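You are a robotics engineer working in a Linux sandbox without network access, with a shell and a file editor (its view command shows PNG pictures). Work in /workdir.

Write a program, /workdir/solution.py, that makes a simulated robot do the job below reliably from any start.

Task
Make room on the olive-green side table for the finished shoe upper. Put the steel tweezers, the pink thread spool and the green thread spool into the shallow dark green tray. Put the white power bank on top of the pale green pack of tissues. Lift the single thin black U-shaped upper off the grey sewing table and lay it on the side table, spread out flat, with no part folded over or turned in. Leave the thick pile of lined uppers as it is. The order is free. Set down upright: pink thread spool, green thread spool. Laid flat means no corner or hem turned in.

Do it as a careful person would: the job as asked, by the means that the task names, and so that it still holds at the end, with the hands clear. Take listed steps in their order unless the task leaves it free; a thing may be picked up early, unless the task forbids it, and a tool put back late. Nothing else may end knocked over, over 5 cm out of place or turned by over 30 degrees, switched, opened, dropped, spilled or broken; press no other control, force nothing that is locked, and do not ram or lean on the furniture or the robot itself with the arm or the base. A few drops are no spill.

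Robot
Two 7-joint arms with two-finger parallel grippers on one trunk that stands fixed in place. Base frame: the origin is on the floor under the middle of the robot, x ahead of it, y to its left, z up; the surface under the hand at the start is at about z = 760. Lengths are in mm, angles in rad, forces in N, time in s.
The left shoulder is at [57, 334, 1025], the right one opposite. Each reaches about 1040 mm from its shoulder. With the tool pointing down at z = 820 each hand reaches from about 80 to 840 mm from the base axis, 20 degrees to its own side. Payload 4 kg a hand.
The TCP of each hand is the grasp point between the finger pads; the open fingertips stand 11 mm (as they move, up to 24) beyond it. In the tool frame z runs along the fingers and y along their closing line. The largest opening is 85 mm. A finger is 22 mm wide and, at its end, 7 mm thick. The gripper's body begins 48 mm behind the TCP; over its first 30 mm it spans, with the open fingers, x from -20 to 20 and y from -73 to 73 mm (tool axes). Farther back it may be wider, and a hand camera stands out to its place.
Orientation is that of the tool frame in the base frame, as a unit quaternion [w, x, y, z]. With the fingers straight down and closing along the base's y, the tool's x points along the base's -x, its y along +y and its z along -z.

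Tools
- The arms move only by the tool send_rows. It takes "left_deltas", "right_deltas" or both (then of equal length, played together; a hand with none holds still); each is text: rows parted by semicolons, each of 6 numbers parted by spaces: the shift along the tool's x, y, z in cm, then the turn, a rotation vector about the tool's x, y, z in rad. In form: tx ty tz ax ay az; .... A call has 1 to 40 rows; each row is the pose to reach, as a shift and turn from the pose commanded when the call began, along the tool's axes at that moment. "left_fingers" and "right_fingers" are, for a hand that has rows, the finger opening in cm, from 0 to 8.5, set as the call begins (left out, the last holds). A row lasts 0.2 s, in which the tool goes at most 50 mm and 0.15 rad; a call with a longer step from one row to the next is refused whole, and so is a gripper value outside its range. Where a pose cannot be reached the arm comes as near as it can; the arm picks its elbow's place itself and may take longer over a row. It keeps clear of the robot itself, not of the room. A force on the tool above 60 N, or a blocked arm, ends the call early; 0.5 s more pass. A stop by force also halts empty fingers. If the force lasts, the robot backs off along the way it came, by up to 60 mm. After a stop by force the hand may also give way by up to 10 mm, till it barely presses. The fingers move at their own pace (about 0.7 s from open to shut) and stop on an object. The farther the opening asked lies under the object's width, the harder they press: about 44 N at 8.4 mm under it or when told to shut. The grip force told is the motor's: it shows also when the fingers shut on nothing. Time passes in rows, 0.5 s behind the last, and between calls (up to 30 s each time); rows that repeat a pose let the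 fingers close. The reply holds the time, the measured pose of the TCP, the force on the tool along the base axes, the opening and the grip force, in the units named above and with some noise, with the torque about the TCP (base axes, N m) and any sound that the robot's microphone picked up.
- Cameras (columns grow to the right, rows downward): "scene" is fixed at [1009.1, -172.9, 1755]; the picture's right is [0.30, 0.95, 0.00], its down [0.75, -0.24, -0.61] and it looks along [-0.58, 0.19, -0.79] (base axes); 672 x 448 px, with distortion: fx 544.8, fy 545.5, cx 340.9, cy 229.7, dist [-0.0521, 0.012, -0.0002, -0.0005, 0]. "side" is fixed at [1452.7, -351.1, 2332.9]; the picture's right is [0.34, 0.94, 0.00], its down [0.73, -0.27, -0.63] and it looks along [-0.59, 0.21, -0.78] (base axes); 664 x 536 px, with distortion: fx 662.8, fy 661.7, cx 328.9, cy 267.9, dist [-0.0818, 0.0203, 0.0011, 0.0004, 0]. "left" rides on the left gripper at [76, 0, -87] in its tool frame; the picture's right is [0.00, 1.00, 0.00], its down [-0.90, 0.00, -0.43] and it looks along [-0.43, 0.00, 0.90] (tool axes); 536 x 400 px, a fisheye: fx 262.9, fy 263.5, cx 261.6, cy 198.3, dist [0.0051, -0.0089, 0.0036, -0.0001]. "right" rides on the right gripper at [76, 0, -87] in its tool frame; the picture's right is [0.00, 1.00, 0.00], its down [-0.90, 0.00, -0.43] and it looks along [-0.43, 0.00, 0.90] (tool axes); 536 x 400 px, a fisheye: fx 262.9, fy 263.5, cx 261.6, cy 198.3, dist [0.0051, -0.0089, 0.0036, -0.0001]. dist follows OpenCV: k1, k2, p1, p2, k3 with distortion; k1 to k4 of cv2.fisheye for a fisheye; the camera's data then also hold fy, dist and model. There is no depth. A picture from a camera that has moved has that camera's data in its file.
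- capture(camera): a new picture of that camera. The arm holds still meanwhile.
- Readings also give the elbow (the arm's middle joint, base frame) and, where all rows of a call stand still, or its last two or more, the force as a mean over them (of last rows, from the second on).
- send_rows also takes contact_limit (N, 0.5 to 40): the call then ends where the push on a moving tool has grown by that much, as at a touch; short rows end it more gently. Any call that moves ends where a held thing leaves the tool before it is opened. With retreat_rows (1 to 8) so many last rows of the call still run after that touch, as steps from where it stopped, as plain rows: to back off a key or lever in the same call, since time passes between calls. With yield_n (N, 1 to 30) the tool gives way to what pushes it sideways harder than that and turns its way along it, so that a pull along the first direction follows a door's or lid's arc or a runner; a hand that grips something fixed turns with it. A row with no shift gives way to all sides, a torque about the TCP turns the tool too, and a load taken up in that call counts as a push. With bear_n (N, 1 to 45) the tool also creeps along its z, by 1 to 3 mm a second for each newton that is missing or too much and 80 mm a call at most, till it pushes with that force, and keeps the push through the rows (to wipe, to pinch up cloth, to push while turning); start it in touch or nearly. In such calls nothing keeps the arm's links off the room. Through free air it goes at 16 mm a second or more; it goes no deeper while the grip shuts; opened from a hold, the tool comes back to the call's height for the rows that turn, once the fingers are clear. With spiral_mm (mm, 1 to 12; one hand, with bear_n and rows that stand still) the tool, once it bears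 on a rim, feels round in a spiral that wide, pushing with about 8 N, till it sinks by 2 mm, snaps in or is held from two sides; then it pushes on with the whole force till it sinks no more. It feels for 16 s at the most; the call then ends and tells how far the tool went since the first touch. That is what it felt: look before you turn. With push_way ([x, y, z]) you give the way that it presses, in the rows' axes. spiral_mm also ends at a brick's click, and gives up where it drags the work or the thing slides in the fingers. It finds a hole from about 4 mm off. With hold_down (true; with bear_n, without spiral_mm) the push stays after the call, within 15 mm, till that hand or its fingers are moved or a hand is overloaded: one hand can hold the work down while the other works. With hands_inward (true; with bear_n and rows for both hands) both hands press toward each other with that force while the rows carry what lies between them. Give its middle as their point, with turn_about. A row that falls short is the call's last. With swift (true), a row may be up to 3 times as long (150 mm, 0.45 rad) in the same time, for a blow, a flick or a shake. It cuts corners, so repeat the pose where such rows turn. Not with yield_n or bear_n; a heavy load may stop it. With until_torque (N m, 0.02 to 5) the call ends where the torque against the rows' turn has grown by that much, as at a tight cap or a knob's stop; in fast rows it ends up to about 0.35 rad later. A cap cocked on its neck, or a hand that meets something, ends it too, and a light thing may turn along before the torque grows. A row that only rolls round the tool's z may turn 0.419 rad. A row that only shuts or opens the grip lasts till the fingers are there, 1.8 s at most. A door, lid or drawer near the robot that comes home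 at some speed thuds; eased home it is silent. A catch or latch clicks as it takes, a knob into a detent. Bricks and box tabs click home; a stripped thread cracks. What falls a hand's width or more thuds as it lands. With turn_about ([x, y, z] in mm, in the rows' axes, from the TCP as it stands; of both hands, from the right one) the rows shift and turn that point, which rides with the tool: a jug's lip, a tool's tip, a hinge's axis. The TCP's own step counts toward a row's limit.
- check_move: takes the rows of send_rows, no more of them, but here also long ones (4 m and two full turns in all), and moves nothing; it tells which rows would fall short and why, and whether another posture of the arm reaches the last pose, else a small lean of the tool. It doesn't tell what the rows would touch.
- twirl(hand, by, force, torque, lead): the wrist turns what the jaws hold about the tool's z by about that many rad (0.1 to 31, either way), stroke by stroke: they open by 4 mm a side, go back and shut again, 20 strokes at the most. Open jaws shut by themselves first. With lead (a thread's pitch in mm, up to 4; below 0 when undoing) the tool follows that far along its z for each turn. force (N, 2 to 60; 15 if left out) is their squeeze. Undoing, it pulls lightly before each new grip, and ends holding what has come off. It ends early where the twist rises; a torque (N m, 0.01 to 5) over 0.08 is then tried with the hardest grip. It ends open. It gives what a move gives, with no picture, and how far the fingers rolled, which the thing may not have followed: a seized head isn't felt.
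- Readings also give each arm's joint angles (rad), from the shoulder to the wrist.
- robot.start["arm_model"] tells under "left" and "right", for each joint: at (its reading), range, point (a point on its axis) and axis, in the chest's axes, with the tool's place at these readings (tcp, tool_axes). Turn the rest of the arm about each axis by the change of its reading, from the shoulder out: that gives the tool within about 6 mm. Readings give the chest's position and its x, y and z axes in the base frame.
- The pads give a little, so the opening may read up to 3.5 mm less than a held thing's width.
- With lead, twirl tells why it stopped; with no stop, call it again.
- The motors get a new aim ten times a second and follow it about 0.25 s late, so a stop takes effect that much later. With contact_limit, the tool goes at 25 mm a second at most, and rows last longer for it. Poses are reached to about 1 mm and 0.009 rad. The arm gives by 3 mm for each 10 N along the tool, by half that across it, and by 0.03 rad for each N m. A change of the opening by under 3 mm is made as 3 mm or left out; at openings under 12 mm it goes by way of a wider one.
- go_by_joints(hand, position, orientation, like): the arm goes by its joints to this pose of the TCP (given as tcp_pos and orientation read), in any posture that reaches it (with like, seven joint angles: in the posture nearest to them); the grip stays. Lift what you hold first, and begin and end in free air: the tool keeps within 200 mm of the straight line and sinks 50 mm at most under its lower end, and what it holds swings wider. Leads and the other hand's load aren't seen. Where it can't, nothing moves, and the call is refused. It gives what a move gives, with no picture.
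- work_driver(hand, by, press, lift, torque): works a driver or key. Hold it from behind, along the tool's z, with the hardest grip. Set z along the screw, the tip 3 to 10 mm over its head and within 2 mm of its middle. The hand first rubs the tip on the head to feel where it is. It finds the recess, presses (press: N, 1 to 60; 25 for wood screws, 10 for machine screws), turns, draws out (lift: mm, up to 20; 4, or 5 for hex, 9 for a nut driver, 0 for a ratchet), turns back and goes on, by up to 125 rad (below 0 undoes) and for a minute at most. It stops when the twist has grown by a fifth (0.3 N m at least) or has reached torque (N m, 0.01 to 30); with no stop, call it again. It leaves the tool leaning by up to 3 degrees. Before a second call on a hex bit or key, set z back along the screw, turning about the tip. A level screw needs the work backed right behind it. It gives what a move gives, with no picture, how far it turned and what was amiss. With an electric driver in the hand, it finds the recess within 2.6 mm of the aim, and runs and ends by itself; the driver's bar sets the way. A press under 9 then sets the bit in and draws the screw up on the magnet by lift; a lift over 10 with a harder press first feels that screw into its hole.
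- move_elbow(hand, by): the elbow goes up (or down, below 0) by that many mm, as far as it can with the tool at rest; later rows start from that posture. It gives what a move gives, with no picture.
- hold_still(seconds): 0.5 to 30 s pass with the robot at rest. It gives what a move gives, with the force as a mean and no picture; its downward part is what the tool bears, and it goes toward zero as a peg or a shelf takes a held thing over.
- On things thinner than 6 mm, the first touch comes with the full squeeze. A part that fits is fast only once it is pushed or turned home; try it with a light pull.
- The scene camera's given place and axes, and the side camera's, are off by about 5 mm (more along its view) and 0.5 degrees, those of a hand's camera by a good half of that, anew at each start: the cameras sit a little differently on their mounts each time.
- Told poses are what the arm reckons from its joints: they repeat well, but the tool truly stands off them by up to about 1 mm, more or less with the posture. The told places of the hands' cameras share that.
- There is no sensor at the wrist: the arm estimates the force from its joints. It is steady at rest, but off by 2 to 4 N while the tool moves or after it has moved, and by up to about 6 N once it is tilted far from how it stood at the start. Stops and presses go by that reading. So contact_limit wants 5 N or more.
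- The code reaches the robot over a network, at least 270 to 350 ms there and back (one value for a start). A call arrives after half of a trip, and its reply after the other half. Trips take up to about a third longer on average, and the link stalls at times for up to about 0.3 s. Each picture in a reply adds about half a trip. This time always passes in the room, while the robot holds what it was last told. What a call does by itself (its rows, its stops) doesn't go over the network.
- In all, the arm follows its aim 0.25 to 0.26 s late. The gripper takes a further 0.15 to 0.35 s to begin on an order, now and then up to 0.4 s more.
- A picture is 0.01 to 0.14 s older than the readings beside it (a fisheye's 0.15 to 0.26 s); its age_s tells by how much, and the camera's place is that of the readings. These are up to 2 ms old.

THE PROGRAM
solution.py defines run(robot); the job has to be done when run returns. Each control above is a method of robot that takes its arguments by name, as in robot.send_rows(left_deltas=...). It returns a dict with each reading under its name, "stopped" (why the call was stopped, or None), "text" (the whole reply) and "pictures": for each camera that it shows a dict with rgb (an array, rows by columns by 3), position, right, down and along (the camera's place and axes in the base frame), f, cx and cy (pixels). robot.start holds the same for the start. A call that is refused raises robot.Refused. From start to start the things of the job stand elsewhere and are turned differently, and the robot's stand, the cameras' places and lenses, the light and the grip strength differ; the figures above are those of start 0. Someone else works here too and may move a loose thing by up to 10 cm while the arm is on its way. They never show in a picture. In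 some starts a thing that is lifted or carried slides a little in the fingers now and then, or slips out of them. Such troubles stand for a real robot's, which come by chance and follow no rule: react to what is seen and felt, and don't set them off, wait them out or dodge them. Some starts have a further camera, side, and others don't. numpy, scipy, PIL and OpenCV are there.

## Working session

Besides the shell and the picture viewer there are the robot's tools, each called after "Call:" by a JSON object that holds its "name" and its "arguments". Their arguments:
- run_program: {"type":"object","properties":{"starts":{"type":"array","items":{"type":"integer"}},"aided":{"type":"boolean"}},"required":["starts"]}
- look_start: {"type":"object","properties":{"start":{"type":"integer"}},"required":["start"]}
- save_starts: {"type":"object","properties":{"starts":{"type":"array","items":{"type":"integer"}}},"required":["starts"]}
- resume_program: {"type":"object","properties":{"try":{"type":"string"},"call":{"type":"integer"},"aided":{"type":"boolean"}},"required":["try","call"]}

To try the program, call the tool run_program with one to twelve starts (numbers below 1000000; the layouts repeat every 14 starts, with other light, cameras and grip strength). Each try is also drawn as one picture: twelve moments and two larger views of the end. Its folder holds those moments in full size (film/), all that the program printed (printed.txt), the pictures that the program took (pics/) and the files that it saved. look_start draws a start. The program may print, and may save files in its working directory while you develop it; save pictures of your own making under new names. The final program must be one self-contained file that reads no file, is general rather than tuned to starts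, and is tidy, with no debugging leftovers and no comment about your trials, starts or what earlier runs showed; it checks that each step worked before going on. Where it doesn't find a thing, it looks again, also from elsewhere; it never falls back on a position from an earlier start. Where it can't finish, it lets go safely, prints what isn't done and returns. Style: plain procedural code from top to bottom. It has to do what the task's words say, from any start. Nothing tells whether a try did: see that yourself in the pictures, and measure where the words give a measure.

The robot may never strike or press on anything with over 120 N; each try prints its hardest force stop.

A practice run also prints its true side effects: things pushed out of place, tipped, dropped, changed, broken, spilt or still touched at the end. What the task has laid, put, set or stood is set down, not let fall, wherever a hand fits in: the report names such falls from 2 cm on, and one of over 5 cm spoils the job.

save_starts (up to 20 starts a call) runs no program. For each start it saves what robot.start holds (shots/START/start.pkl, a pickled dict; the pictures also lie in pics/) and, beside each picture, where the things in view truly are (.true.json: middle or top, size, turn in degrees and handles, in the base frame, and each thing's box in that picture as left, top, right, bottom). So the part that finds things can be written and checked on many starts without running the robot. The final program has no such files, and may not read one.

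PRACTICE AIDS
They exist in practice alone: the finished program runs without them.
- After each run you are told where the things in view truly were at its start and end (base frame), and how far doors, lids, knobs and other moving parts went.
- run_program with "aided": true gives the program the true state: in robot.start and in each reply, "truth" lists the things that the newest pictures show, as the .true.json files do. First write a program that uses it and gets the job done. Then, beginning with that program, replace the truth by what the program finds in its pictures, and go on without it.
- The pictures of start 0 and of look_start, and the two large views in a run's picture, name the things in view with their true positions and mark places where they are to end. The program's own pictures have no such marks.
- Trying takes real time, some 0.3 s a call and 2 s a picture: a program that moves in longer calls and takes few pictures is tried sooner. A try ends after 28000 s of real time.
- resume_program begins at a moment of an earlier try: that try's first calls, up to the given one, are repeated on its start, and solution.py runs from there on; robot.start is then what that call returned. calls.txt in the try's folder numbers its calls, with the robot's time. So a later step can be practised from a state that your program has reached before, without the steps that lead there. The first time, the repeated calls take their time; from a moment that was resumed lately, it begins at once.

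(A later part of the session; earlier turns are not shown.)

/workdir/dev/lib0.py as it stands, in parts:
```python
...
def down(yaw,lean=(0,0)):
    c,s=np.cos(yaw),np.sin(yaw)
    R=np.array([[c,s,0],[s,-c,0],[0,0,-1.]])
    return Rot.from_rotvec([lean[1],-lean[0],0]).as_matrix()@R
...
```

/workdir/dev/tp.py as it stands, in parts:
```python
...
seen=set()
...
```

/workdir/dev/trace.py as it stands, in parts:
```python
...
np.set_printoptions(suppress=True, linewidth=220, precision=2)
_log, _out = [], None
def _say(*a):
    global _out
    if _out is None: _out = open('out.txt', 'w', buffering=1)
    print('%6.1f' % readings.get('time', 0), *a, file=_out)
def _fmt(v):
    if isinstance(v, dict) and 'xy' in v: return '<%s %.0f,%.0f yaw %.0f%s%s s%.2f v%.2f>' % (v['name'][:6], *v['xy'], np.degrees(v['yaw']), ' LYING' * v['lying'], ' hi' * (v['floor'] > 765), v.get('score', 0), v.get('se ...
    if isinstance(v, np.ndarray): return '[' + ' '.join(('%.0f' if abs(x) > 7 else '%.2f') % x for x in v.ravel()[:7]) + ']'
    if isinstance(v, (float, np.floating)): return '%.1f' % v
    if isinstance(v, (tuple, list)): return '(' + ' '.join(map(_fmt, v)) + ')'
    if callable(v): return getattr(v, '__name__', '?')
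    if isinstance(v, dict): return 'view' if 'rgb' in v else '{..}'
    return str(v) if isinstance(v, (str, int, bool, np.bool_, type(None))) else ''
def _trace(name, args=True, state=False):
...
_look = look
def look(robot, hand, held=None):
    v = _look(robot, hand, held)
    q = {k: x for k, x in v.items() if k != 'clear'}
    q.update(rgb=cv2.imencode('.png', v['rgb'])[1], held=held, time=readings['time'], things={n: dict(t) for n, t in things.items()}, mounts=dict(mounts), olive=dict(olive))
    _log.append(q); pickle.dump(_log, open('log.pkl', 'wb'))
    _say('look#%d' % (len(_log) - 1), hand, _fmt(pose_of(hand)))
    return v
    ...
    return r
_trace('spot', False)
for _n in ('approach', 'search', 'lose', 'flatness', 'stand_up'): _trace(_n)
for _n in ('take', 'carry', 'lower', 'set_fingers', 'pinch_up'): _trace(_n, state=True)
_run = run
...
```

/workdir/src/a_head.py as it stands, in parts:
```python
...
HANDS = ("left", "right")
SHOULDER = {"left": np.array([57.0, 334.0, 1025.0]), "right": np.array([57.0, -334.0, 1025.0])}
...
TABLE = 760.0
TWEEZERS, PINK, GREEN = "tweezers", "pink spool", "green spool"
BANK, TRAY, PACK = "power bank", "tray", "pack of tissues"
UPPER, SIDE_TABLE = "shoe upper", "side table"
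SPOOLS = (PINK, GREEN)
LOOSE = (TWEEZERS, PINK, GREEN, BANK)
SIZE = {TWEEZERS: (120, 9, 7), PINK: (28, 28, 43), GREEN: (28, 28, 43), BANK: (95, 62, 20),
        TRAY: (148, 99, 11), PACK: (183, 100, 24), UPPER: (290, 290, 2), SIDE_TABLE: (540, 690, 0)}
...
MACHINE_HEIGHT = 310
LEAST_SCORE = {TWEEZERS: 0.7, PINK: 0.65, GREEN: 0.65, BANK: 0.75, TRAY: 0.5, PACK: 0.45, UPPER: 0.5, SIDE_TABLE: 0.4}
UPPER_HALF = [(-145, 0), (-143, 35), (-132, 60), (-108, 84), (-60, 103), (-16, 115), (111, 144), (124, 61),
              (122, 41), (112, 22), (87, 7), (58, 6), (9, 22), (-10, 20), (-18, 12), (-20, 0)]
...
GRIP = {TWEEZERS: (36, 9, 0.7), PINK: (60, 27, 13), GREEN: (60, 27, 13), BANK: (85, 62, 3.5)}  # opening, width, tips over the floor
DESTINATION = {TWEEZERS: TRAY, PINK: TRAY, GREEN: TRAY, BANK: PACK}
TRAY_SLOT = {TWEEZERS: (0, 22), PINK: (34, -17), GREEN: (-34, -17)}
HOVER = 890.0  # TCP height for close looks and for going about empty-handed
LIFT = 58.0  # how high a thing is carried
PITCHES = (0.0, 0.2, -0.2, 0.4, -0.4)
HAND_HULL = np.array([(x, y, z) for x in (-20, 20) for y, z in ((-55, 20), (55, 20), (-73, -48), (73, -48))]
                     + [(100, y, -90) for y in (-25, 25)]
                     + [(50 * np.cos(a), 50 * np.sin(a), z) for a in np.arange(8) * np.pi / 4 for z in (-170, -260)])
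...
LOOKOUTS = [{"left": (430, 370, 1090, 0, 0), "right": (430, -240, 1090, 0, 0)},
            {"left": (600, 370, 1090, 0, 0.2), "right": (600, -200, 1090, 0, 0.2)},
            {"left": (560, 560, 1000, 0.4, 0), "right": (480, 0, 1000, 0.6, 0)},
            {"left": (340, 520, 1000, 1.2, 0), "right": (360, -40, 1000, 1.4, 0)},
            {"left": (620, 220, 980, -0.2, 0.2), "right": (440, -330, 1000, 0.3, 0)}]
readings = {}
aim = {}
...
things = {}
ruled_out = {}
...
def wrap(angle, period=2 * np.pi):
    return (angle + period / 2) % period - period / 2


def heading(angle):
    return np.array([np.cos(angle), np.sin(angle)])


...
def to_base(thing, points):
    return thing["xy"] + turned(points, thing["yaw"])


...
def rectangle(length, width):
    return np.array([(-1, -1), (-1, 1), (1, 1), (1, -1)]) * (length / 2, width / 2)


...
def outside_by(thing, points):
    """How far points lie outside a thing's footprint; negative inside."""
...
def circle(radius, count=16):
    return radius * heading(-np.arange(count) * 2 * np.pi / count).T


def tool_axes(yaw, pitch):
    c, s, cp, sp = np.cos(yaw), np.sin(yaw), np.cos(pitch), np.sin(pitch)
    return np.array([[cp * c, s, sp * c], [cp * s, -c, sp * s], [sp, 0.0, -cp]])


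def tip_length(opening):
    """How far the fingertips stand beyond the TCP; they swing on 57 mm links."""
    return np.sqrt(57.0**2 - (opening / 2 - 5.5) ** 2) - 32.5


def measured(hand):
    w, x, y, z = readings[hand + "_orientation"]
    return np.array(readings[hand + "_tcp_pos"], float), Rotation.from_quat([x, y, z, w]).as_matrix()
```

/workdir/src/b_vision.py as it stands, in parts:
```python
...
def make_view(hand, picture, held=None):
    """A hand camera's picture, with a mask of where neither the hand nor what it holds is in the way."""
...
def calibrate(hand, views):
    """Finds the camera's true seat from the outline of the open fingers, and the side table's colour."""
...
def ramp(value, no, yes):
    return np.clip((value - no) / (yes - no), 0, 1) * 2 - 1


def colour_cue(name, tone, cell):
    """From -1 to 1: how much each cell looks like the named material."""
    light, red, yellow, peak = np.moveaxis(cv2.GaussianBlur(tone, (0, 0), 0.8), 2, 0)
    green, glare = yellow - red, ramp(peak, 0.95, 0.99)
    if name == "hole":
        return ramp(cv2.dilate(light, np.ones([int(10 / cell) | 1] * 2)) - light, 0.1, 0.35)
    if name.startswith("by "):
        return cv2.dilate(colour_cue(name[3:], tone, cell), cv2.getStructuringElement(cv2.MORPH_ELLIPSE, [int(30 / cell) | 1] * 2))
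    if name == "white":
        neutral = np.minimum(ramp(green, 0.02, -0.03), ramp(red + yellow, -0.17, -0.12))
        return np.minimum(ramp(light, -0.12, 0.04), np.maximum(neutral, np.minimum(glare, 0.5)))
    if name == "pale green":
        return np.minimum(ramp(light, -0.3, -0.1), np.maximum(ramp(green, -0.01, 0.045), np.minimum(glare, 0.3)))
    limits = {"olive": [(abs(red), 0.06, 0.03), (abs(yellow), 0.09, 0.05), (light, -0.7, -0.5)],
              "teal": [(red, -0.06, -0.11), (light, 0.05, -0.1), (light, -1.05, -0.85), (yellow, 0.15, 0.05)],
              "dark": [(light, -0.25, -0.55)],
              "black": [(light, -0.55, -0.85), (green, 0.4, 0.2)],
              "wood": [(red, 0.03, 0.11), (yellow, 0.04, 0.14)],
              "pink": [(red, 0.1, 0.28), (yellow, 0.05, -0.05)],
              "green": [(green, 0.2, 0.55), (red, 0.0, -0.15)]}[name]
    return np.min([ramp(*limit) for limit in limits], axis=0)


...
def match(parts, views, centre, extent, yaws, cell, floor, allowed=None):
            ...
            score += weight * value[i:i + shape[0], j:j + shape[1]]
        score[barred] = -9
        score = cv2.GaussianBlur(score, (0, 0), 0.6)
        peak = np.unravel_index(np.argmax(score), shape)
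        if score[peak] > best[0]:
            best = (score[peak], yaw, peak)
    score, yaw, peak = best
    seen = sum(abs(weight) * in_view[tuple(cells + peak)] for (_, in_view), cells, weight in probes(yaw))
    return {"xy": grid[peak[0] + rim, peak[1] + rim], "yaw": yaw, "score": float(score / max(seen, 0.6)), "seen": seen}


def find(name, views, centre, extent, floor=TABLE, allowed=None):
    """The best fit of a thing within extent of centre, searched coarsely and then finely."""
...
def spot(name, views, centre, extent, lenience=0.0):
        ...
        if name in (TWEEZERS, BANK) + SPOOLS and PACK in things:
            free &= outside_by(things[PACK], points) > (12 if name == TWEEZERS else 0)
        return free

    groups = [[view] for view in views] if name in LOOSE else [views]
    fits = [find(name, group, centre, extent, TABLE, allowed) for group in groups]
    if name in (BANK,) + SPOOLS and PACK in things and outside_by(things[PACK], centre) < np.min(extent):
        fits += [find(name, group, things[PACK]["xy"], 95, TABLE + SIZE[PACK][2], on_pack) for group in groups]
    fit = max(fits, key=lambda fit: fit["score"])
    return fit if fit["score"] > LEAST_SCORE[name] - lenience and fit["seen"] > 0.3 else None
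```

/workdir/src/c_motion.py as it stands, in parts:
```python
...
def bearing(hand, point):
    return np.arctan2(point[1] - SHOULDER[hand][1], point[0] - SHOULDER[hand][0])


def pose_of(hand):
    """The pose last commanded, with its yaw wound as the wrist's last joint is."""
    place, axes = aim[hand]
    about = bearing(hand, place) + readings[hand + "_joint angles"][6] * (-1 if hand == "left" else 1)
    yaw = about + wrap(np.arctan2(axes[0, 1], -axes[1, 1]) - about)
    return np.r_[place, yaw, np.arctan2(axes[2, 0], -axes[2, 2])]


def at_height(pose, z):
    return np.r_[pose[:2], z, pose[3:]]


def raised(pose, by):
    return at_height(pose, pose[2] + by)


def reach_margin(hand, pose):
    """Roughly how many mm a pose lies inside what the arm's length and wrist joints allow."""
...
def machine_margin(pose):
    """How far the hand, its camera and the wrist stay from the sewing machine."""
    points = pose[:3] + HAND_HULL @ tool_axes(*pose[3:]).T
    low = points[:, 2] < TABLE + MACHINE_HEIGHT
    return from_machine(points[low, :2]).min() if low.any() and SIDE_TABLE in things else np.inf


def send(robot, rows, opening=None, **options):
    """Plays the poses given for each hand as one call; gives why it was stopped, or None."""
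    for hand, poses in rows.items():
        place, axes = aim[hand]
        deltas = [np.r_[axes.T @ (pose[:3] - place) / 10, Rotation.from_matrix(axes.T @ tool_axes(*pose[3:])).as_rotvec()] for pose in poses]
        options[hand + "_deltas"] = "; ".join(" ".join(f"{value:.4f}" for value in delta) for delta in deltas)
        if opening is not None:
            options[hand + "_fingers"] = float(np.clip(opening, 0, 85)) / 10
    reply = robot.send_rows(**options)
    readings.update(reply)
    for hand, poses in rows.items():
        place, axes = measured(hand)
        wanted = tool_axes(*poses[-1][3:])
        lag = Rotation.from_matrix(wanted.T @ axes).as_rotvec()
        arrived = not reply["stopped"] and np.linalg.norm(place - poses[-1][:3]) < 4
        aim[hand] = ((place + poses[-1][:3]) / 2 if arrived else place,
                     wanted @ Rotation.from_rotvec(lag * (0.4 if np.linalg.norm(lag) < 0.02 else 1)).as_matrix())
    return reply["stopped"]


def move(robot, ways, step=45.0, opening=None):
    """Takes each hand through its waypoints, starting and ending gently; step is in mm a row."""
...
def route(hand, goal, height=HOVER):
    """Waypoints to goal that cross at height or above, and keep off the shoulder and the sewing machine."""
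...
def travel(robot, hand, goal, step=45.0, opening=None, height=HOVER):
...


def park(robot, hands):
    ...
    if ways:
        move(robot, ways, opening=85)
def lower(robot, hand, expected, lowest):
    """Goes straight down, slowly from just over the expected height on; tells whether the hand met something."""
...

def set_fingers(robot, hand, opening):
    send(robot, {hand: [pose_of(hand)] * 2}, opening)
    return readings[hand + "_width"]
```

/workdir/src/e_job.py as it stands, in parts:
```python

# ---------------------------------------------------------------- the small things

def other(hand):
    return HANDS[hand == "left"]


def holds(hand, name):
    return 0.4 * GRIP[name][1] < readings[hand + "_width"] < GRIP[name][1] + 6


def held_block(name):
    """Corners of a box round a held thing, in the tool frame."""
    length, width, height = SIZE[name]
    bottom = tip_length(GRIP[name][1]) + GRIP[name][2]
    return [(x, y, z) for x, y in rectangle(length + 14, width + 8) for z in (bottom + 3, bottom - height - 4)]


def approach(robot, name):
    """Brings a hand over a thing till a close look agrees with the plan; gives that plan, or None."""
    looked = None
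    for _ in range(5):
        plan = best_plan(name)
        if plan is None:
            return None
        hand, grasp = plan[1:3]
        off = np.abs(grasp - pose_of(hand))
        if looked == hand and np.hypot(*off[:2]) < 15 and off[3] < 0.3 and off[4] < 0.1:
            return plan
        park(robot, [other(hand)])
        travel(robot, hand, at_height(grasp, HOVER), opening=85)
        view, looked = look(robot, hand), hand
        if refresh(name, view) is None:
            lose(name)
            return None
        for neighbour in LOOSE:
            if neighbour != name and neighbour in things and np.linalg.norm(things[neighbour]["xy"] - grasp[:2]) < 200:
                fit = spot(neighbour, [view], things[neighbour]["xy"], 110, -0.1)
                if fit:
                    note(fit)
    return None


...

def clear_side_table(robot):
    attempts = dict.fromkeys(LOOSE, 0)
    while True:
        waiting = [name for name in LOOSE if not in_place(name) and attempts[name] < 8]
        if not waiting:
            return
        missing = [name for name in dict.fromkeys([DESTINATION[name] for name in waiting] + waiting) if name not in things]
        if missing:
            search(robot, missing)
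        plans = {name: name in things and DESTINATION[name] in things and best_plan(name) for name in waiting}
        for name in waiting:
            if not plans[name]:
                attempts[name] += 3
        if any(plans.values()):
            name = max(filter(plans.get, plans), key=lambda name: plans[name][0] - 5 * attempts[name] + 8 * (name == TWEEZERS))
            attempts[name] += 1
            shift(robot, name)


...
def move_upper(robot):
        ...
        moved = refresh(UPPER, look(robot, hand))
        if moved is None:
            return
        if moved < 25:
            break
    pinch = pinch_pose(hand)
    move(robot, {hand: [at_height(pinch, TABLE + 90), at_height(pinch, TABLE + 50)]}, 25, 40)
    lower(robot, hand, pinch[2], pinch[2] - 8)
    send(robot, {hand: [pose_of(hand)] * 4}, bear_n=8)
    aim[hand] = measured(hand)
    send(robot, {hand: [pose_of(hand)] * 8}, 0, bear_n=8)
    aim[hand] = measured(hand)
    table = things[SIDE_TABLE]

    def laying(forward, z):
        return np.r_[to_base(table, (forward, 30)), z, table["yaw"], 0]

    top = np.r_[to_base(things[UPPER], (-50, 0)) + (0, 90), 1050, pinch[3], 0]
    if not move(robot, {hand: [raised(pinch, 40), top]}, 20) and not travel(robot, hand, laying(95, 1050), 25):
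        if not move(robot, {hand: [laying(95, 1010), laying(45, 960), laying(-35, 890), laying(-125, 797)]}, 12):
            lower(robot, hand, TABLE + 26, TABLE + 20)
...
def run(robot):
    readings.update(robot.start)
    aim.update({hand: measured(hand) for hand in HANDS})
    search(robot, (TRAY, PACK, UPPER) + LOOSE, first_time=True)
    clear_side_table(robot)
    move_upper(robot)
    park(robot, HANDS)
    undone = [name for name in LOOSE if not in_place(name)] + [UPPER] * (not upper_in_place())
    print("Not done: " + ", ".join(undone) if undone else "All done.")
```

```bash
cd /workdir && python - <<'E'
p='src/b_vision.py';s=open(p).read()
s=s.replace("ramp(red + yellow, -0.17, -0.12)","ramp(red + yellow, -0.16, -0.11)")
s=s.replace("np.minimum(ramp(light, -0.3, -0.1), np.maximum(ramp(green, -0.01, 0.045)","np.minimum(ramp(light, -0.5, -0.3), np.maximum(ramp(green, -0.005, 0.045)")
s=s.replace("max(seen, 0.6)","max(seen, 0.45)")
s=s.replace('''fit["seen"] > 0.3 else None''','''fit["seen"] > (0.25 if name in (TRAY, PACK) else 0.7) else None''')
s=s.replace('''    fit = max(fits, key=lambda fit: fit["score"])
    return fit if''','''    fit = max(fits, key=lambda fit: fit["score"] * min(fit["seen"] / 0.9, 1))
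    return fit if''')
open(p,'w').write(s)
p='src/a_head.py';s=open(p).read()
s=s.replace("{TWEEZERS: 0.7, PINK: 0.65, GREEN: 0.65, BANK: 0.75,","{TWEEZERS: 0.65, PINK: 0.65, GREEN: 0.65, BANK: 0.62,")
s=s.replace("PITCHES = (0.0, 0.2, -0.2, 0.4, -0.4)\n","PITCHES = (0.0, 0.2, -0.2, 0.4, -0.4)\nSTOOP = -0.55  # the pitch at which a lying spool is taken, to stand it up a quarter turn later\n")
open(p,'w').write(s)
p='src/c_motion.py';s=open(p).read()
old=s[s.index("def pose_of(hand):"):s.index("def at_height")]
s=s.replace(old,'''def pose_of(hand):
    """The pose last commanded, with its yaw wound as the wrist is."""
    place, axes, about = aim[hand]
    return np.r_[place, about + wrap(np.arctan2(axes[0, 1], -axes[1, 1]) - about), np.arctan2(axes[2, 0], -axes[2, 2])]


''')
s=s.replace("        place, axes = aim[hand]\n        deltas","        place, axes, _ = aim[hand]\n        deltas")
s=s.replace("else 1)).as_matrix())\n","else 1)).as_matrix(), poses[-1][3])\n")
old=s[s.index("def set_fingers"):]
s=s.replace(old,'''def stay(robot, hand, rows, opening=None, **options):
    """Rows that stand still, to work the fingers or to bear down."""
    options[hand + "_deltas"] = "; ".join(["0 0 0 0 0 0"] * rows)
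    if opening is not None:
        options[hand + "_fingers"] = float(np.clip(opening, 0, 85)) / 10
    readings.update(robot.send_rows(**options))
    if "bear_n" in options or readings["stopped"]:
        aim[hand] = *measured(hand), aim[hand][2]
''')
open(p,'w').write(s)
E
cat > src/d_plan.py <<'E'


# ---------------------------------------------------------------- looking for things

def look(robot, hand, held=None):
    return make_view(hand, robot.capture(camera=hand)["pictures"][hand], held)


def note(fit):
    """Records a thing's pose, if there is one; a thing that looks the same half a turn round keeps the nearer yaw."""
    if fit and fit["name"] in things and fit["name"] != UPPER:
        before = things[fit["name"]]["yaw"]
        fit["yaw"] = before + wrap(fit["yaw"] - before, np.pi)
    if fit:
        things[fit["name"]] = fit


def refresh(name, view):
    """Looks for a thing round where it was; gives how far off it is now, or None if it is not to be seen."""
    before = things[name]["xy"]
    fit = spot(name, [view], before, 130)
    note(fit)
    return fit and np.linalg.norm(fit["xy"] - before)


def look_round(robot, lookouts, height=HOVER):
    move(robot, {hand: route(hand, lookouts[hand], height) for hand in HANDS}, opening=85)
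    return [look(robot, hand) for hand in HANDS]


def survey(robot):
    """The first look over both tables: sets the cameras up, and finds the side table and the things on either."""
    views = [make_view(hand, robot.start["pictures"][hand]) for hand in HANDS]
    views += look_round(robot, LOOKOUTS[0], 1090) + look_round(robot, LOOKOUTS[1])
    for hand in HANDS:
        calibrate(hand, [view for view in views if view["hand"] == hand])
    views = views[2:]
    for lookouts in LOOKOUTS[2:]:
        table = find(SIDE_TABLE, views, (520, 340), 160)
        if table["score"] > LEAST_SCORE[SIDE_TABLE]:
            note(table)
            for name in (TRAY, PACK, UPPER) + LOOSE:
                note(spot(name, views, to_base(table, (0, 0 if name in LOOSE else -620)), (280, 350), LENIENCE))
            return
        views += look_round(robot, lookouts)


def search(robot, names):
    """Looks from one pair of lookouts after another till all the named things are found."""
    views = look_round(robot, LOOKOUTS[0])
    for lookouts in LOOKOUTS[1:]:
        views = views[-2:] + look_round(robot, lookouts)
        for name in names:
            if name not in things:
                note(spot(name, views, to_base(things[SIDE_TABLE], (0, -260)), (280, 610), LENIENCE))
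        if all(name in things for name in names):
            return
    ruled_out.clear()


def lose(name):
    """Forgets a thing that is not where it was thought to be, and rules that place out for the next searches."""
    ruled_out[name] = ruled_out.get(name, [])[-1:] + [things.pop(name)["xy"]]


# ---------------------------------------------------------------- planning

def in_place(name):
    if name not in things or DESTINATION[name] not in things:
        return False
    thing, holder = things[name], things[DESTINATION[name]]
    if name == BANK:
        return thing["floor"] > TABLE and outside_by(holder, thing["xy"]) < -28
    if name == TWEEZERS:
        return outside_by(holder, to_base(thing, lattice(120, 0, 120))).max() < -7
    return not thing["lying"] and outside_by(holder, thing["xy"]) < -18


def room_at(points, level, *ignored):
    """The least distance from the points to any thing that stands higher than level."""
    others = [thing for name, thing in things.items() if name not in ignored and thing["floor"] + SIZE[name][2] > level]
    return min([outside_by(thing, points).min() for thing in others], default=np.inf)


def best_of(options):
    """Of options that begin with their merit, the best; None if there is none."""
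    return max(filter(None, options), key=lambda option: option[0], default=None)


def rated(hand, pose, name, merit):
    """A pose with its merit for reach, ease of the wrist and room round the hand; None if it can't be taken."""
    margin = min(reach_margin(hand, pose), reach_margin(hand, at_height(pose, HOVER)), machine_margin(pose))
    if margin < 0:
        return None
    opening = GRIP[name][0]
    fingers = [(x, side * (opening / 2 + y), z) for x in (-12, 0, 12) for side in (-1, 1) for y, z in ((0, 22), (8, 22), (18, -20))]
    points = pose[:3] + np.vstack([fingers, HAND_HULL[HAND_HULL[:, 2] < 0]]) @ tool_axes(*pose[3:]).T
    room = np.inf
    for other, thing in things.items():
        low = points[:, 2] < thing["floor"] + SIZE[other][2] + 8
        if other in LOOSE + (PACK,) and other != name and low.any() and (name, other) != (BANK, PACK):
            room = min(room, outside_by(thing, points[low, :2]).min())
    ease = abs(pose[3] - bearing(hand, pose)) + abs(pose[3] - pose_of(hand)[3])
    return merit + min(margin, 40) / 4 + 1.5 * min(room, 15) - 2 * ease, pose


def best_pose(hand, pitch, thing, merit=0.0):
    """The best pose of a hand at a given pitch on a thing as it lies, or is to lie, with its merit."""
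    name, lying = thing["name"], thing["lying"]
    _, width, gap = GRIP[name]
    ahead = bearing(hand, thing["xy"])
    turns = np.arange(-8, 9) * 0.26 if name in SPOOLS and not lying else wrap(thing["yaw"] + np.array([0, np.pi]) - ahead)
    z = thing["floor"] + (3 if lying else gap) + tip_length(width) * np.cos(pitch) + 11 * abs(np.sin(pitch))
    return best_of(rated(hand, np.r_[thing["xy"] + 6 * lying * heading(yaw), z, yaw, pitch], name, merit - 20 * abs(pitch))
                   for yaw in ahead + turns)


def final_drop(name, hand, pitch):
    """The best pose at which to set a thing down on the pack or in the tray, with its merit."""
    holder = things[DESTINATION[name]]

    def place(own, turn, floor):
        return {"name": name, "lying": False, "xy": to_base(holder, own), "yaw": holder["yaw"] + turn, "floor": floor}

    if name == BANK:
        return best_of(best_pose(hand, pitch, place(own, turn, TABLE + SIZE[PACK][2]), -np.hypot(*own) / 2 - cost)
                       for own in lattice(20, 20, 10) for turn, cost in ((0, 0), (np.pi / 2, 5), (0.6, 8), (-0.6, 8)))
    slots = np.vstack([TRAY_SLOT[name], lattice(0, 48, 8) if name == TWEEZERS else lattice(88, 40, 10)])
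    outline = lattice(120, 9, 8) if name == TWEEZERS else circle(14)
    merit, slot = best_of((2 * min(room_at(to_base(holder, slot + outline), TABLE, name, TRAY, UPPER) - 16, 0) - np.hypot(*(slot - slots[0])) / 4, slot)
                          for slot in slots)
    return best_pose(hand, pitch, place(slot, 0, TABLE + 2), merit)


def free_spots(name):
    """Spots on the side table with room for a thing, each with a merit for that room and for both hands' reach."""
    for xy in to_base(things[SIDE_TABLE], lattice(400, 400, 40) - (0, 80)):
        spans = [np.linalg.norm(xy - SHOULDER[hand][:2]) for hand in HANDS]
        room = room_at(xy[None], TABLE, name) - max(SIZE[name][:2]) / 2
        yield min(room, 50) - 50 - max(max(spans) - 600, 0) / 4 - max(380 - min(spans), 0) / 4, xy


def halfway_drop(name, hand, pitch):
    """The best pose at which to set a thing down as it is, where it is easy to take again."""
    merit, xy = best_of(free_spots(name))
    return best_pose(hand, pitch, dict(things[name], xy=xy, yaw=bearing("left", xy) if things[name]["lying"] else 0.3, floor=TABLE), merit)


def standing_drop(name, hand, pitch):
    """The best pose at which to stand a spool up that was taken lying; the hand then lies low and across the arm."""
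    spots = sorted(free_spots(name), key=lambda option: -option[0])[:12]
    turns = np.array([0.9, 1.2, 1.5]) * (-1 if hand == "left" else 1)
    return best_of(rated(hand, np.r_[xy - 15 * heading(yaw), TABLE + 28, yaw, pitch + np.pi / 2], name, merit)
                   for merit, xy in spots for yaw in bearing(hand, xy) + turns)


def best_plan(name):
    """The best way to bring a thing to its place, else a step nearer to it: (merit, hand, grasp, kind of drop)."""
    for kind, pitches in ((standing_drop, [STOOP]) if things[name]["lying"] else (final_drop, PITCHES)), (halfway_drop, PITCHES):
        options = []
        for hand in HANDS:
            for pitch in pitches:
                grasp = best_pose(hand, pitch, things[name])
                drop = grasp and kind(name, hand, pitch)
                if drop:
                    way = min(np.linalg.norm(grasp[1][:2] - pose_of(hand)[:2]), 100)
                    options.append((grasp[0] + drop[0] - way / 25, hand, grasp[1], kind))
        if options:
            return best_of(options)
    return None
E
python - <<'E'
p='/workdir/src/a_head.py';s=open(p).read()
s=s.replace("UPPER_HALF =","LENIENCE = 0.1  # a find from afar may score this much less, since a close look follows\nUPPER_HALF =",1)
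open(p,'w').write(s)
p='/workdir/src/e_job.py';s=open(p).read()
tail=s[s.index("def clear_side_table"):]
head='''

# ---------------------------------------------------------------- the small things

def holds(hand, name):
    return 0.4 * GRIP[name][1] < readings[hand + "_width"] < GRIP[name][1] + 6


def held_block(name):
    """Corners of a box round a held thing, in the tool frame."""
    length, width, height = SIZE[name]
    bottom = tip_length(GRIP[name][1]) + GRIP[name][2]
    return [(x, y, z) for x, y in rectangle(length + 14, width + 8) for z in (bottom + 3, bottom - height - 4)]


def make_way_for(robot, hand):
    park(robot, [other for other in HANDS if other != hand])


def close_look(robot, hand, name):
    """Looks for a thing under the hand, if need be from another side too; gives the view that shows it, or None."""
    for second in (False, True):
        if second:
            pose = pose_of(hand)
            ahead = bearing(hand, pose)
            travel(robot, hand, np.r_[pose[:2], HOVER + 50, pose[3] + np.copysign(1.2, ahead - pose[3]), max(pose[4], 0)])
        view = look(robot, hand)
        if refresh(name, view) is not None:
            return view
    return None


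def approach(robot, name):
    """Brings a hand over a thing till a close look agrees with the plan; gives that plan, or None."""
    looked = None
    for _ in range(5):
        plan = best_plan(name)
        if plan is None:
            return None
        hand, grasp = plan[1:3]
        off = np.abs(grasp - pose_of(hand))
        if looked == hand and np.hypot(*off[:2]) < 15 and (off[3] < 0.6 and off[4] < 0.1 or pose_of(hand)[2] > HOVER + 25):
            return plan
        make_way_for(robot, hand)
        travel(robot, hand, at_height(grasp, HOVER), opening=85)
        view, looked = close_look(robot, hand, name), hand
        if view is None:
            lose(name)
            return None
        for other in LOOSE:
            if other != name and other in things and np.linalg.norm(things[other]["xy"] - grasp[:2]) < 200:
                note(spot(other, [view], things[other]["xy"], 110, -LENIENCE))
    return None


def take(robot, hand, name, grasp):
    """Goes down round a thing, grips it and lifts it; tells whether it came along."""
    move(robot, {hand: [at_height(grasp, HOVER - 10), at_height(grasp, grasp[2] + 50)]}, 25, GRIP[name][0])
    met = lower(robot, hand, grasp[2] if name == TWEEZERS else grasp[2] - 9, grasp[2] - (6 if name == TWEEZERS else 0))
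    if pose_of(hand)[2] < grasp[2] + 10:
        if met:
            send(robot, {hand: [raised(pose_of(hand), 1.5)] * 2})
        stay(robot, hand, 2, 0)
        if holds(hand, name) and not move(robot, {hand: [raised(grasp, LIFT)]}, 15) and holds(hand, name):
            return True
    return False


def let_go(robot, hand, opening):
    """Opens the fingers, goes straight up and turns the camera to look down."""
    stay(robot, hand, 2, opening)
    pose = pose_of(hand)
    pose[2] = max(pose[2], HOVER)
    move(robot, {hand: [pose]}, 20)
    move(robot, {hand: [np.r_[pose[:4], pose[4] if pose[4] < 0.5 else 0]]}, opening=85)


def carry(robot, hand, name, grasp, kind):
    """Carries a held thing over its place, looking for that anew; gives the pose to set it down at, or None if stopped."""
    level = grasp[2] + LIFT
    for rise in (0, 60, 60, 100, None):
        drop = rise is not None and kind(name, hand, grasp[4])
        if not drop:
            kind = halfway_drop
            drop = kind(name, hand, grasp[4]) or (0, grasp)
        if travel(robot, hand, at_height(drop[1], level + (rise or 0)), 30, height=level) or not holds(hand, name):
            return None
        if kind is not final_drop:
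            return drop[1]
        moved = refresh(DESTINATION[name], look(robot, hand, held_block(name)))
        drop = moved is not None and moved < 12 and kind(name, hand, grasp[4])
        if drop:
            return None if travel(robot, hand, at_height(drop[1], level), 20, height=level) else drop[1]


def shift(robot, name):
    """One attempt to bring a thing to its place, or nearer to it; ends with a look at where it came to lie."""
    plan = approach(robot, name)
    if plan is None:
        return
    _, hand, grasp, kind = plan
    opening = GRIP[name][0]
    if take(robot, hand, name, grasp):
        drop = carry(robot, hand, name, grasp, kind)
        if holds(hand, name):
            lowest = grasp[2] - things[name]["floor"] + TABLE - 10
            lower(robot, hand, grasp[2] if drop is None else drop[2], lowest)
            opening = GRIP[name][1] + 16
    let_go(robot, hand, opening)
    ruled_out.pop(name, None)
    things[name]["xy"] = pose_of(hand)[:2]
    view = close_look(robot, hand, name)
    if view is None:
        del things[name]
    elif outside_by(things[DESTINATION[name]], things[name]["xy"]) < 0:
        refresh(DESTINATION[name], view)


'''
tail=tail.replace("park(robot, [other(hand)])","make_way_for(robot, hand)")
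tail=tail.replace('''    send(robot, {hand: [pose_of(hand)] * 4}, bear_n=8)
    aim[hand] = measured(hand)
    send(robot, {hand: [pose_of(hand)] * 8}, 0, bear_n=8)
    aim[hand] = measured(hand)
''','''    stay(robot, hand, 5, bear_n=8)
    stay(robot, hand, 8, 0, bear_n=8)
''')
tail=tail.replace('''    aim.update({hand: measured(hand) for hand in HANDS})
    search(robot, (TRAY, PACK, UPPER) + LOOSE, first_time=True)
''','''    for hand, sense in zip(HANDS, (-1, 1)):
        place, axes = measured(hand)
        aim[hand] = place, axes, bearing(hand, place) + sense * readings[hand + "_joint angles"][6]
    survey(robot)
''').replace("attempts[name] < 8","attempts[name] < 6")
open(p,'w').write(head+tail)
p='/workdir/dev/trace.py';s=open(p).read()
s=s.replace('''    v = _look(robot, hand, held)
''','''    r = robot.capture(camera=hand); v = make_view(hand, r['pictures'][hand], held); v['truth'] = r.get('truth'); _truth[:] = r.get('truth') or []
''').replace("_log, _out = [], None","_log, _out, _truth = [], None, []")
s=s.replace("_trace('spot', False)",'''_KEY = {TWEEZERS: 'tweezers', PINK: 'thread spool', GREEN: 'thread spool', BANK: 'power bank', TRAY: 'bobbin tray', PACK: 'pack of tissues', UPPER: 'shoe upper'}
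_spot = spot
def spot(name, views, centre, extent, lenience=0.0):
    f = _spot(name, views, centre, extent, 9)
    ok = f and f['score'] > LEAST_SCORE[name] - lenience
    ts = [t for v in views for t in (v.get('truth') or []) if t['name'] == _KEY[name]]
    t = min(ts, key=lambda t: np.linalg.norm(np.array(t['centre'][:2]) - (f['xy'] if f else centre)), default=None)
    e = '' if t is None else 'true %s' % t['centre'] if not ok else 'err %+.0f %+.0f' % tuple(f['xy'] - t['centre'][:2])
    if t and name == UPPER: e += ' open %s top %s' % (t['lies_open'], t['top_z'])
    if t and t.get('tilt', 0) > 3: e += ' tilt %s' % t['tilt']
    if lenience >= 0 or (ok and t and np.linalg.norm(f['xy'] - t['centre'][:2]) > 6): _say('  spot', '' if ok else 'NONE ' + name, _fmt(f), e)
    return f if ok else None''').replace("'set_fingers'","'stay'")
open(p,'w').write(s)
E
dev/build.sh; cd dev; python tp.py | cut -c1-140 | head -14; python pv.py | sed -n 4,8p
```

```text
938 solution.py
0 twee  38 l +0.2 fina | pink  51 l +0.0 fina | gree  57 l +0.0 fina | powe  54 r +0.0 fina pinch 0.0 t=0.3
1 twee  55 l +0.0 fina | pink  46 r +0.2 fina | gree  57 l +0.0 fina | powe  47 r +0.0 fina pinch 0.0 t=0.3
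2 twee  47 l +0.2 fina | pink  50 l +0.2 fina | gree  57 l +0.0 fina | powe  54 l +0.0 half pinch 0.0 t=0.3
3 twee  57 r +0.0 fina | pink  60 l +0.0 fina | gree  58 l +0.0 fina | powe  43 l +0.2 fina pinch 0.0 t=0.2
4 twee  29 l -0.4 fina | pink  53 r +0.0 fina | gree  53 l +0.0 fina | powe  50 r +0.0 fina pinch 0.2 t=0.3
5 twee  56 r +0.0 fina | pink  45 l +0.2 fina | gree  50 l +0.2 fina | powe  32 l +0.0 half pinch 0.0 t=0.3
6 twee  55 r +0.0 fina | pink  61 l +0.0 fina | gree  50 l +0.0 fina | powe  45 r +0.0 fina pinch 0.0 t=0.3
7 twee  55 l +0.0 fina | pink  58 l +0.0 fina | gree  58 l +0.0 fina | powe  55 r +0.0 fina pinch 0.0 t=0.3
8 twee  54 l +0.0 fina | pink  58 l +0.0 fina | gree  58 l +0.0 fina | powe  41 r +0.2 fina pinch 0.0 t=0.3
9 twee  50 r +0.0 fina | pink  38 l +0.4 fina | gree  54 r +0.0 fina | powe  41 r +0.0 fina pinch 0.0 t=0.3
10 twee  50 l +0.0 fina | pink  58 l +0.0 fina | gree  58 l +0.0 fina | powe  45 l +0.2 fina pinch 0.0 t=0.2
11 twee  55 r +0.0 fina | pink  58 l +0.0 fina | gree  58 l +0.0 fina | powe  56 r +0.0 fina pinch 0.0 t=0.5
12 twee  54 r +0.0 fina | pink  46 l +0.2 fina | gree  50 l +0.0 fina | powe  48 r +0.2 fina pinch 0.0 t=0.3
13 twee  54 r +0.0 fina | pink  59 l +0.0 fina | gree  58 l +0.0 fina | powe  54 r +0.0 fina pinch 0.0 t=0.3
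15 pack o (369,-448) yaw -2 s0.63 v0.37 | edge+0.45: 1.11/0.35  pale green+0.35: 0.71/0.31  pale green-0.20: -1.18/0.50
16 pack o (369,-450) yaw -2 s0.59 v0.37 | edge+0.45: 1.06/0.38  pale green+0.35: 0.62/0.36  pale green-0.20: -1.33/0.39
18 pack o (371,-449) yaw -1 s0.72 v0.40 | edge+0.45: 1.18/0.41  pale green+0.35: 0.85/0.38  pale green-0.20: -1.33/0.41
19 pack o (370,-450) yaw -1 s0.82 v0.96 | edge+0.45: 0.85/1.00  pale green+0.35: 0.73/1.00  pale green-0.20: -1.00/0.78
19 power  (372,-449) yaw 1 s0.80 v1.00 | edge+0.45: 0.63/1.00  white+0.35: 0.96/1.00  white-0.20: -0.94/1.00
```

Call:
{"name": "run_program", "arguments": {"starts": [0,1,2], "aided": true}}

```text
start 0: the program ran to its end; ended at 202 s after 80 calls; force stops 0; side effects: none; picture: runs/009_start0/film.png
truly, at the start (base frame, mm): tweezers middle [340.0, 95.0, 764.0], turned -85.0 degrees; bobbin tray middle [310.0, -280.0, 765.0], turned -90.0 degrees; thread spool middle [370.0, 250.0, 781.0], turned -90.0 degrees; thread spool middle [470.0, 150.0, 781.0], turned -90.0 degrees; power bank middle [274.0, 141.0, 770.0], turned -87.0 degrees; pack of tissues middle [370.0, -450.0, 772.0], turned -90.0 degrees; shoe upper middle [574.0, -116.0, 762.0], its own corners [[463.0, -53.0, 762.0], [459.0, -208.0, 762.0], [727.0, -216.0, 762.0], [631.0, 57.0, 762.0]], 100% lying open; side table top [470.0, 400.0, 760.0], turned -90.0 degrees
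truly, at the end (base frame, mm): tweezers middle [287.0, -282.0, 768.0], turned -90.0 degrees; bobbin tray middle [310.0, -280.0, 765.0], turned -90.0 degrees; thread spool middle [330.0, -246.0, 785.0], turned -89.0 degrees; thread spool middle [329.0, -314.0, 785.0], turned -113.0 degrees; power bank middle [373.0, -447.0, 794.0], turned -91.0 degrees; pack of tissues middle [370.0, -450.0, 772.0], turned -90.0 degrees; shoe upper middle [560.0, -95.0, 762.0], its own corners [[438.0, -65.0, 762.0], [468.0, -209.0, 762.0], [732.0, -159.0, 762.0], [567.0, 89.0, 762.0]], 100% lying open; side table top [470.0, 400.0, 760.0], turned -90.0 degrees; foot pressure screw middle [448.0, -587.0, 1019.0], turned to 135.0 degrees (shut 0.0, open 270.0); pre-tension nut middle [363.0, -625.0, 980.0], turned to 135.0 degrees (shut 0.0, open 270.0); foot lifter middle [489.0, -570.0, 862.0], turned to -0.0 degrees (shut 0.0, open 80.0); winder spindle middle [450.0, -775.0, 996.0], turned to 0.0 degrees (shut 0.0, open 360.0); winder latch middle [433.0, -812.0, 1003.0], turned to 0.0 degrees (shut 0.0, open 48.0); presser foot middle [439.0, -588.0, 784.0], slid to -0.0 (shut 0.0, open 13.0); slide plate middle [430.0, -548.0, 760.0], slid to -0.0 (shut 0.0, open 45.0); seam key middle [456.0, -875.0, 1025.0], slid to -0.0 (shut 0.0, open 3.0)
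truly, parts that move: foot pressure screw turns from 0 (shut) to 270 (open) degrees: 135 at the start, 135 to 135 on the way, 135 at the end; foot lifter turns from 0 (shut) to 80 (open) degrees: -0 at the start, -0 to -0 on the way, -0 at the end; pre-tension nut turns from 0 (shut) to 270 (open) degrees: 135 at the start, 135 to 135 on the way, 135 at the end; slide plate slides from 0 (shut) to 45 (open) mm: -0 at the start, -0 to -0 on the way, -0 at the end; presser foot slides from 0 (shut) to 13 (open) mm: -0 at the start, -0 to -0 on the way, -0 at the end; needle bar slides from 0 (shut) to 31 (open) mm: 0 at the start, 0 to 0 on the way, 0 at the end; tension nut turns from 0 (shut) to 270 (open) degrees: 135 at the start, 135 to 135 on the way, 135 at the end; winder spindle turns from 0 (shut) to 360 (open) degrees: 0 at the start, 0 to 0 on the way, 0 at the end
Not done: shoe upper

start 1: the program crashed; ended at 232 s after 103 calls; force stops 0; side effects: thread spool tipped; thread spool is still touched; picture: runs/009_start1/film.png
truly, at the start (base frame, mm): tweezers middle [407.0, 301.0, 764.0], turned -120.0 degrees; bobbin tray middle [323.0, -171.0, 765.0], turned -47.0 degrees; thread spool middle [252.0, 352.0, 781.0], turned 52.0 degrees; thread spool middle [624.0, 166.0, 781.0], turned -172.0 degrees; power bank middle [452.0, 145.0, 770.0], turned -118.0 degrees; pack of tissues middle [325.0, -517.0, 772.0], turned 92.0 degrees; shoe upper middle [574.0, -166.0, 762.0], its own corners [[463.0, -103.0, 762.0], [459.0, -258.0, 762.0], [727.0, -266.0, 762.0], [631.0, 7.0, 762.0]], 100% lying open; side table top [470.0, 350.0, 760.0], turned -90.0 degrees
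truly, at the end (base frame, mm): tweezers middle [307.0, -190.0, 768.0], turned -47.0 degrees; bobbin tray middle [322.0, -172.0, 765.0], turned -46.0 degrees; thread spool middle [369.0, 190.0, 839.0], turned -41.0 degrees; thread spool middle [361.0, -185.0, 785.0], turned 147.0 degrees; power bank middle [324.0, -516.0, 794.0], turned -88.0 degrees; pack of tissues middle [325.0, -517.0, 772.0], turned 92.0 degrees; shoe upper middle [574.0, -166.0, 762.0], its own corners [[463.0, -103.0, 762.0], [459.0, -258.0, 762.0], [727.0, -266.0, 762.0], [631.0, 7.0, 762.0]], 100% lying open; side table top [470.0, 350.0, 760.0], turned -90.0 degrees; foot pressure screw middle [448.0, -637.0, 1019.0], turned to 135.0 degrees (shut 0.0, open 270.0); pre-tension nut middle [363.0, -675.0, 980.0], turned to 135.0 degrees (shut 0.0, open 270.0); foot lifter middle [489.0, -620.0, 862.0], turned to -0.0 degrees (shut 0.0, open 80.0); winder spindle middle [450.0, -825.0, 996.0], turned to 0.0 degrees (shut 0.0, open 360.0); winder latch middle [433.0, -862.0, 1003.0], turned to 0.0 degrees (shut 0.0, open 48.0); presser foot middle [439.0, -638.0, 784.0], slid to -0.0 (shut 0.0, open 13.0); slide plate middle [430.0, -598.0, 760.0], slid to -0.0 (shut 0.0, open 45.0)
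truly, parts that move: foot pressure screw turns from 0 (shut) to 270 (open) degrees: 135 at the start, 135 to 135 on the way, 135 at the end; foot lifter turns from 0 (shut) to 80 (open) degrees: -0 at the start, -0 to -0 on the way, -0 at the end; pre-tension nut turns from 0 (shut) to 270 (open) degrees: 135 at the start, 135 to 135 on the way, 135 at the end; winder spindle turns from 0 (shut) to 360 (open) degrees: 0 at the start, 0 to 0 on the way, 0 at the end; presser foot slides from 0 (shut) to 13 (open) mm: -0 at the start, -0 to -0 on the way, -0 at the end; slide plate slides from 0 (shut) to 45 (open) mm: -0 at the start, -0 to -0 on the way, -0 at the end; tension nut turns from 0 (shut) to 270 (open) degrees: 135 at the start, 135 to 135 on the way, 135 at the end; winder latch turns from 0 (shut) to 48 (open) degrees: 0 at the start, 0 to 0 on the way, 0 at the end
Traceback (most recent call last):
  File "solution.py", line 936, in run
    _run(robot)
    ~~~~^^^^^^^
  File "solution.py", line 869, in run
    clear_side_table(robot)
    ~~~~~~~~~~~~~~~~^^^^^^^
  File "solution.py", line 810, in clear_side_table
    shift(robot, name)
    ~~~~~^^^^^^^^^^^^^
  File "solution.py", line 779, in shift
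    drop = carry(robot, hand, name, grasp, kind)
  File "solution.py", line 897, in g
    r = f(*a, **k)
  File "solution.py", line 761, in carry
    if travel(robot, hand, at_height(drop[1], level + (rise or 0)), 30, height=level) or not holds(hand, name):
       ~~~~~~^^^^^^^^^^^^^^^^^^^^^^^^^^^^^^^^^^^^^^^^^^^^^^^^^^^^^^^^^^^^^^^^^^^^^^^^
  File "solution.py", line 478, in travel
    return move(robot, {hand: route(hand, goal, height)}, step, opening)
  File "solution.py", line 460, in move
    stopped = send(robot, {hand: poses[first:first + 22] for hand, poses in rows.items()}, opening)
  File "solution.py", line 913, in send
    r = _send(robot, rows, opening, **o)
  File "solution.py", line 438, in send
    reply = robot.send_rows(**options)
Refused: row 1 steps farther than a row can; nothing moved

start 2: the program ran to its end; ended at 247 s after 103 calls; force stops 0; side effects: none; picture: runs/009_start2/film.png
truly, at the start (base frame, mm): tweezers middle [614.0, 154.0, 764.0], turned -157.0 degrees; bobbin tray middle [431.0, -253.0, 765.0], turned -80.0 degrees; thread spool middle [615.0, 654.0, 781.0], turned 147.0 degrees; thread spool middle [500.0, 216.0, 781.0], turned 54.0 degrees; power bank middle [502.0, 474.0, 770.0], turned 0.0 degrees; pack of tissues middle [571.0, -356.0, 772.0], turned 3.0 degrees; shoe upper middle [674.0, -67.0, 762.0], its own corners [[563.0, -3.0, 762.0], [559.0, -158.0, 762.0], [827.0, -166.0, 762.0], [731.0, 107.0, 762.0]], 100% lying open; side table top [570.0, 450.0, 760.0], turned -90.0 degrees
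truly, at the end (base frame, mm): tweezers middle [408.0, -258.0, 768.0], turned 101.0 degrees; bobbin tray middle [430.0, -254.0, 765.0], turned -80.0 degrees; thread spool middle [443.0, -214.0, 785.0], turned 152.0 degrees; thread spool middle [455.0, -285.0, 785.0], turned 36.0 degrees; power bank middle [577.0, -357.0, 794.0], turned 92.0 degrees; pack of tissues middle [571.0, -356.0, 772.0], turned 3.0 degrees; shoe upper middle [669.0, -59.0, 762.0], its own corners [[554.0, -10.0, 762.0], [560.0, -155.0, 762.0], [829.0, -151.0, 762.0], [705.0, 123.0, 762.0]], 100% lying open; side table top [570.0, 450.0, 760.0], turned -90.0 degrees; pre-tension nut middle [463.0, -575.0, 980.0], turned to 135.0 degrees (shut 0.0, open 270.0); foot pressure screw middle [548.0, -537.0, 1019.0], turned to 135.0 degrees (shut 0.0, open 270.0); tension nut middle [470.0, -574.0, 877.0], turned to 135.0 degrees (shut 0.0, open 270.0); winder spindle middle [550.0, -725.0, 996.0], turned to 0.0 degrees (shut 0.0, open 360.0); winder latch middle [533.0, -762.0, 1003.0], turned to 0.0 degrees (shut 0.0, open 48.0); foot lifter middle [589.0, -520.0, 862.0], turned to -0.0 degrees (shut 0.0, open 80.0); stitch length dial middle [459.0, -762.0, 892.0], turned to 90.0 degrees (shut 0.0, open 180.0); seam key middle [556.0, -825.0, 1025.0], slid to -0.0 (shut 0.0, open 3.0)
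truly, parts that move: foot pressure screw turns from 0 (shut) to 270 (open) degrees: 135 at the start, 135 to 135 on the way, 135 at the end; take-up lever turns from 0 (shut) to 45 (open) degrees: 0 at the start, 0 to 0 on the way, 0 at the end; pre-tension nut turns from 0 (shut) to 270 (open) degrees: 135 at the start, 135 to 135 on the way, 135 at the end; foot lifter turns from 0 (shut) to 80 (open) degrees: -0 at the start, -0 to -0 on the way, -0 at the end; tension nut turns from 0 (shut) to 270 (open) degrees: 135 at the start, 135 to 135 on the way, 135 at the end; slide plate slides from 0 (shut) to 45 (open) mm: -0 at the start, -0 to -0 on the way, -0 at the end; presser foot slides from 0 (shut) to 13 (open) mm: -0 at the start, -0 to -0 on the way, -0 at the end; winder spindle turns from 0 (shut) to 360 (open) degrees: 0 at the start, 0 to 0 on the way, 0 at the end
Not done: shoe upper
```

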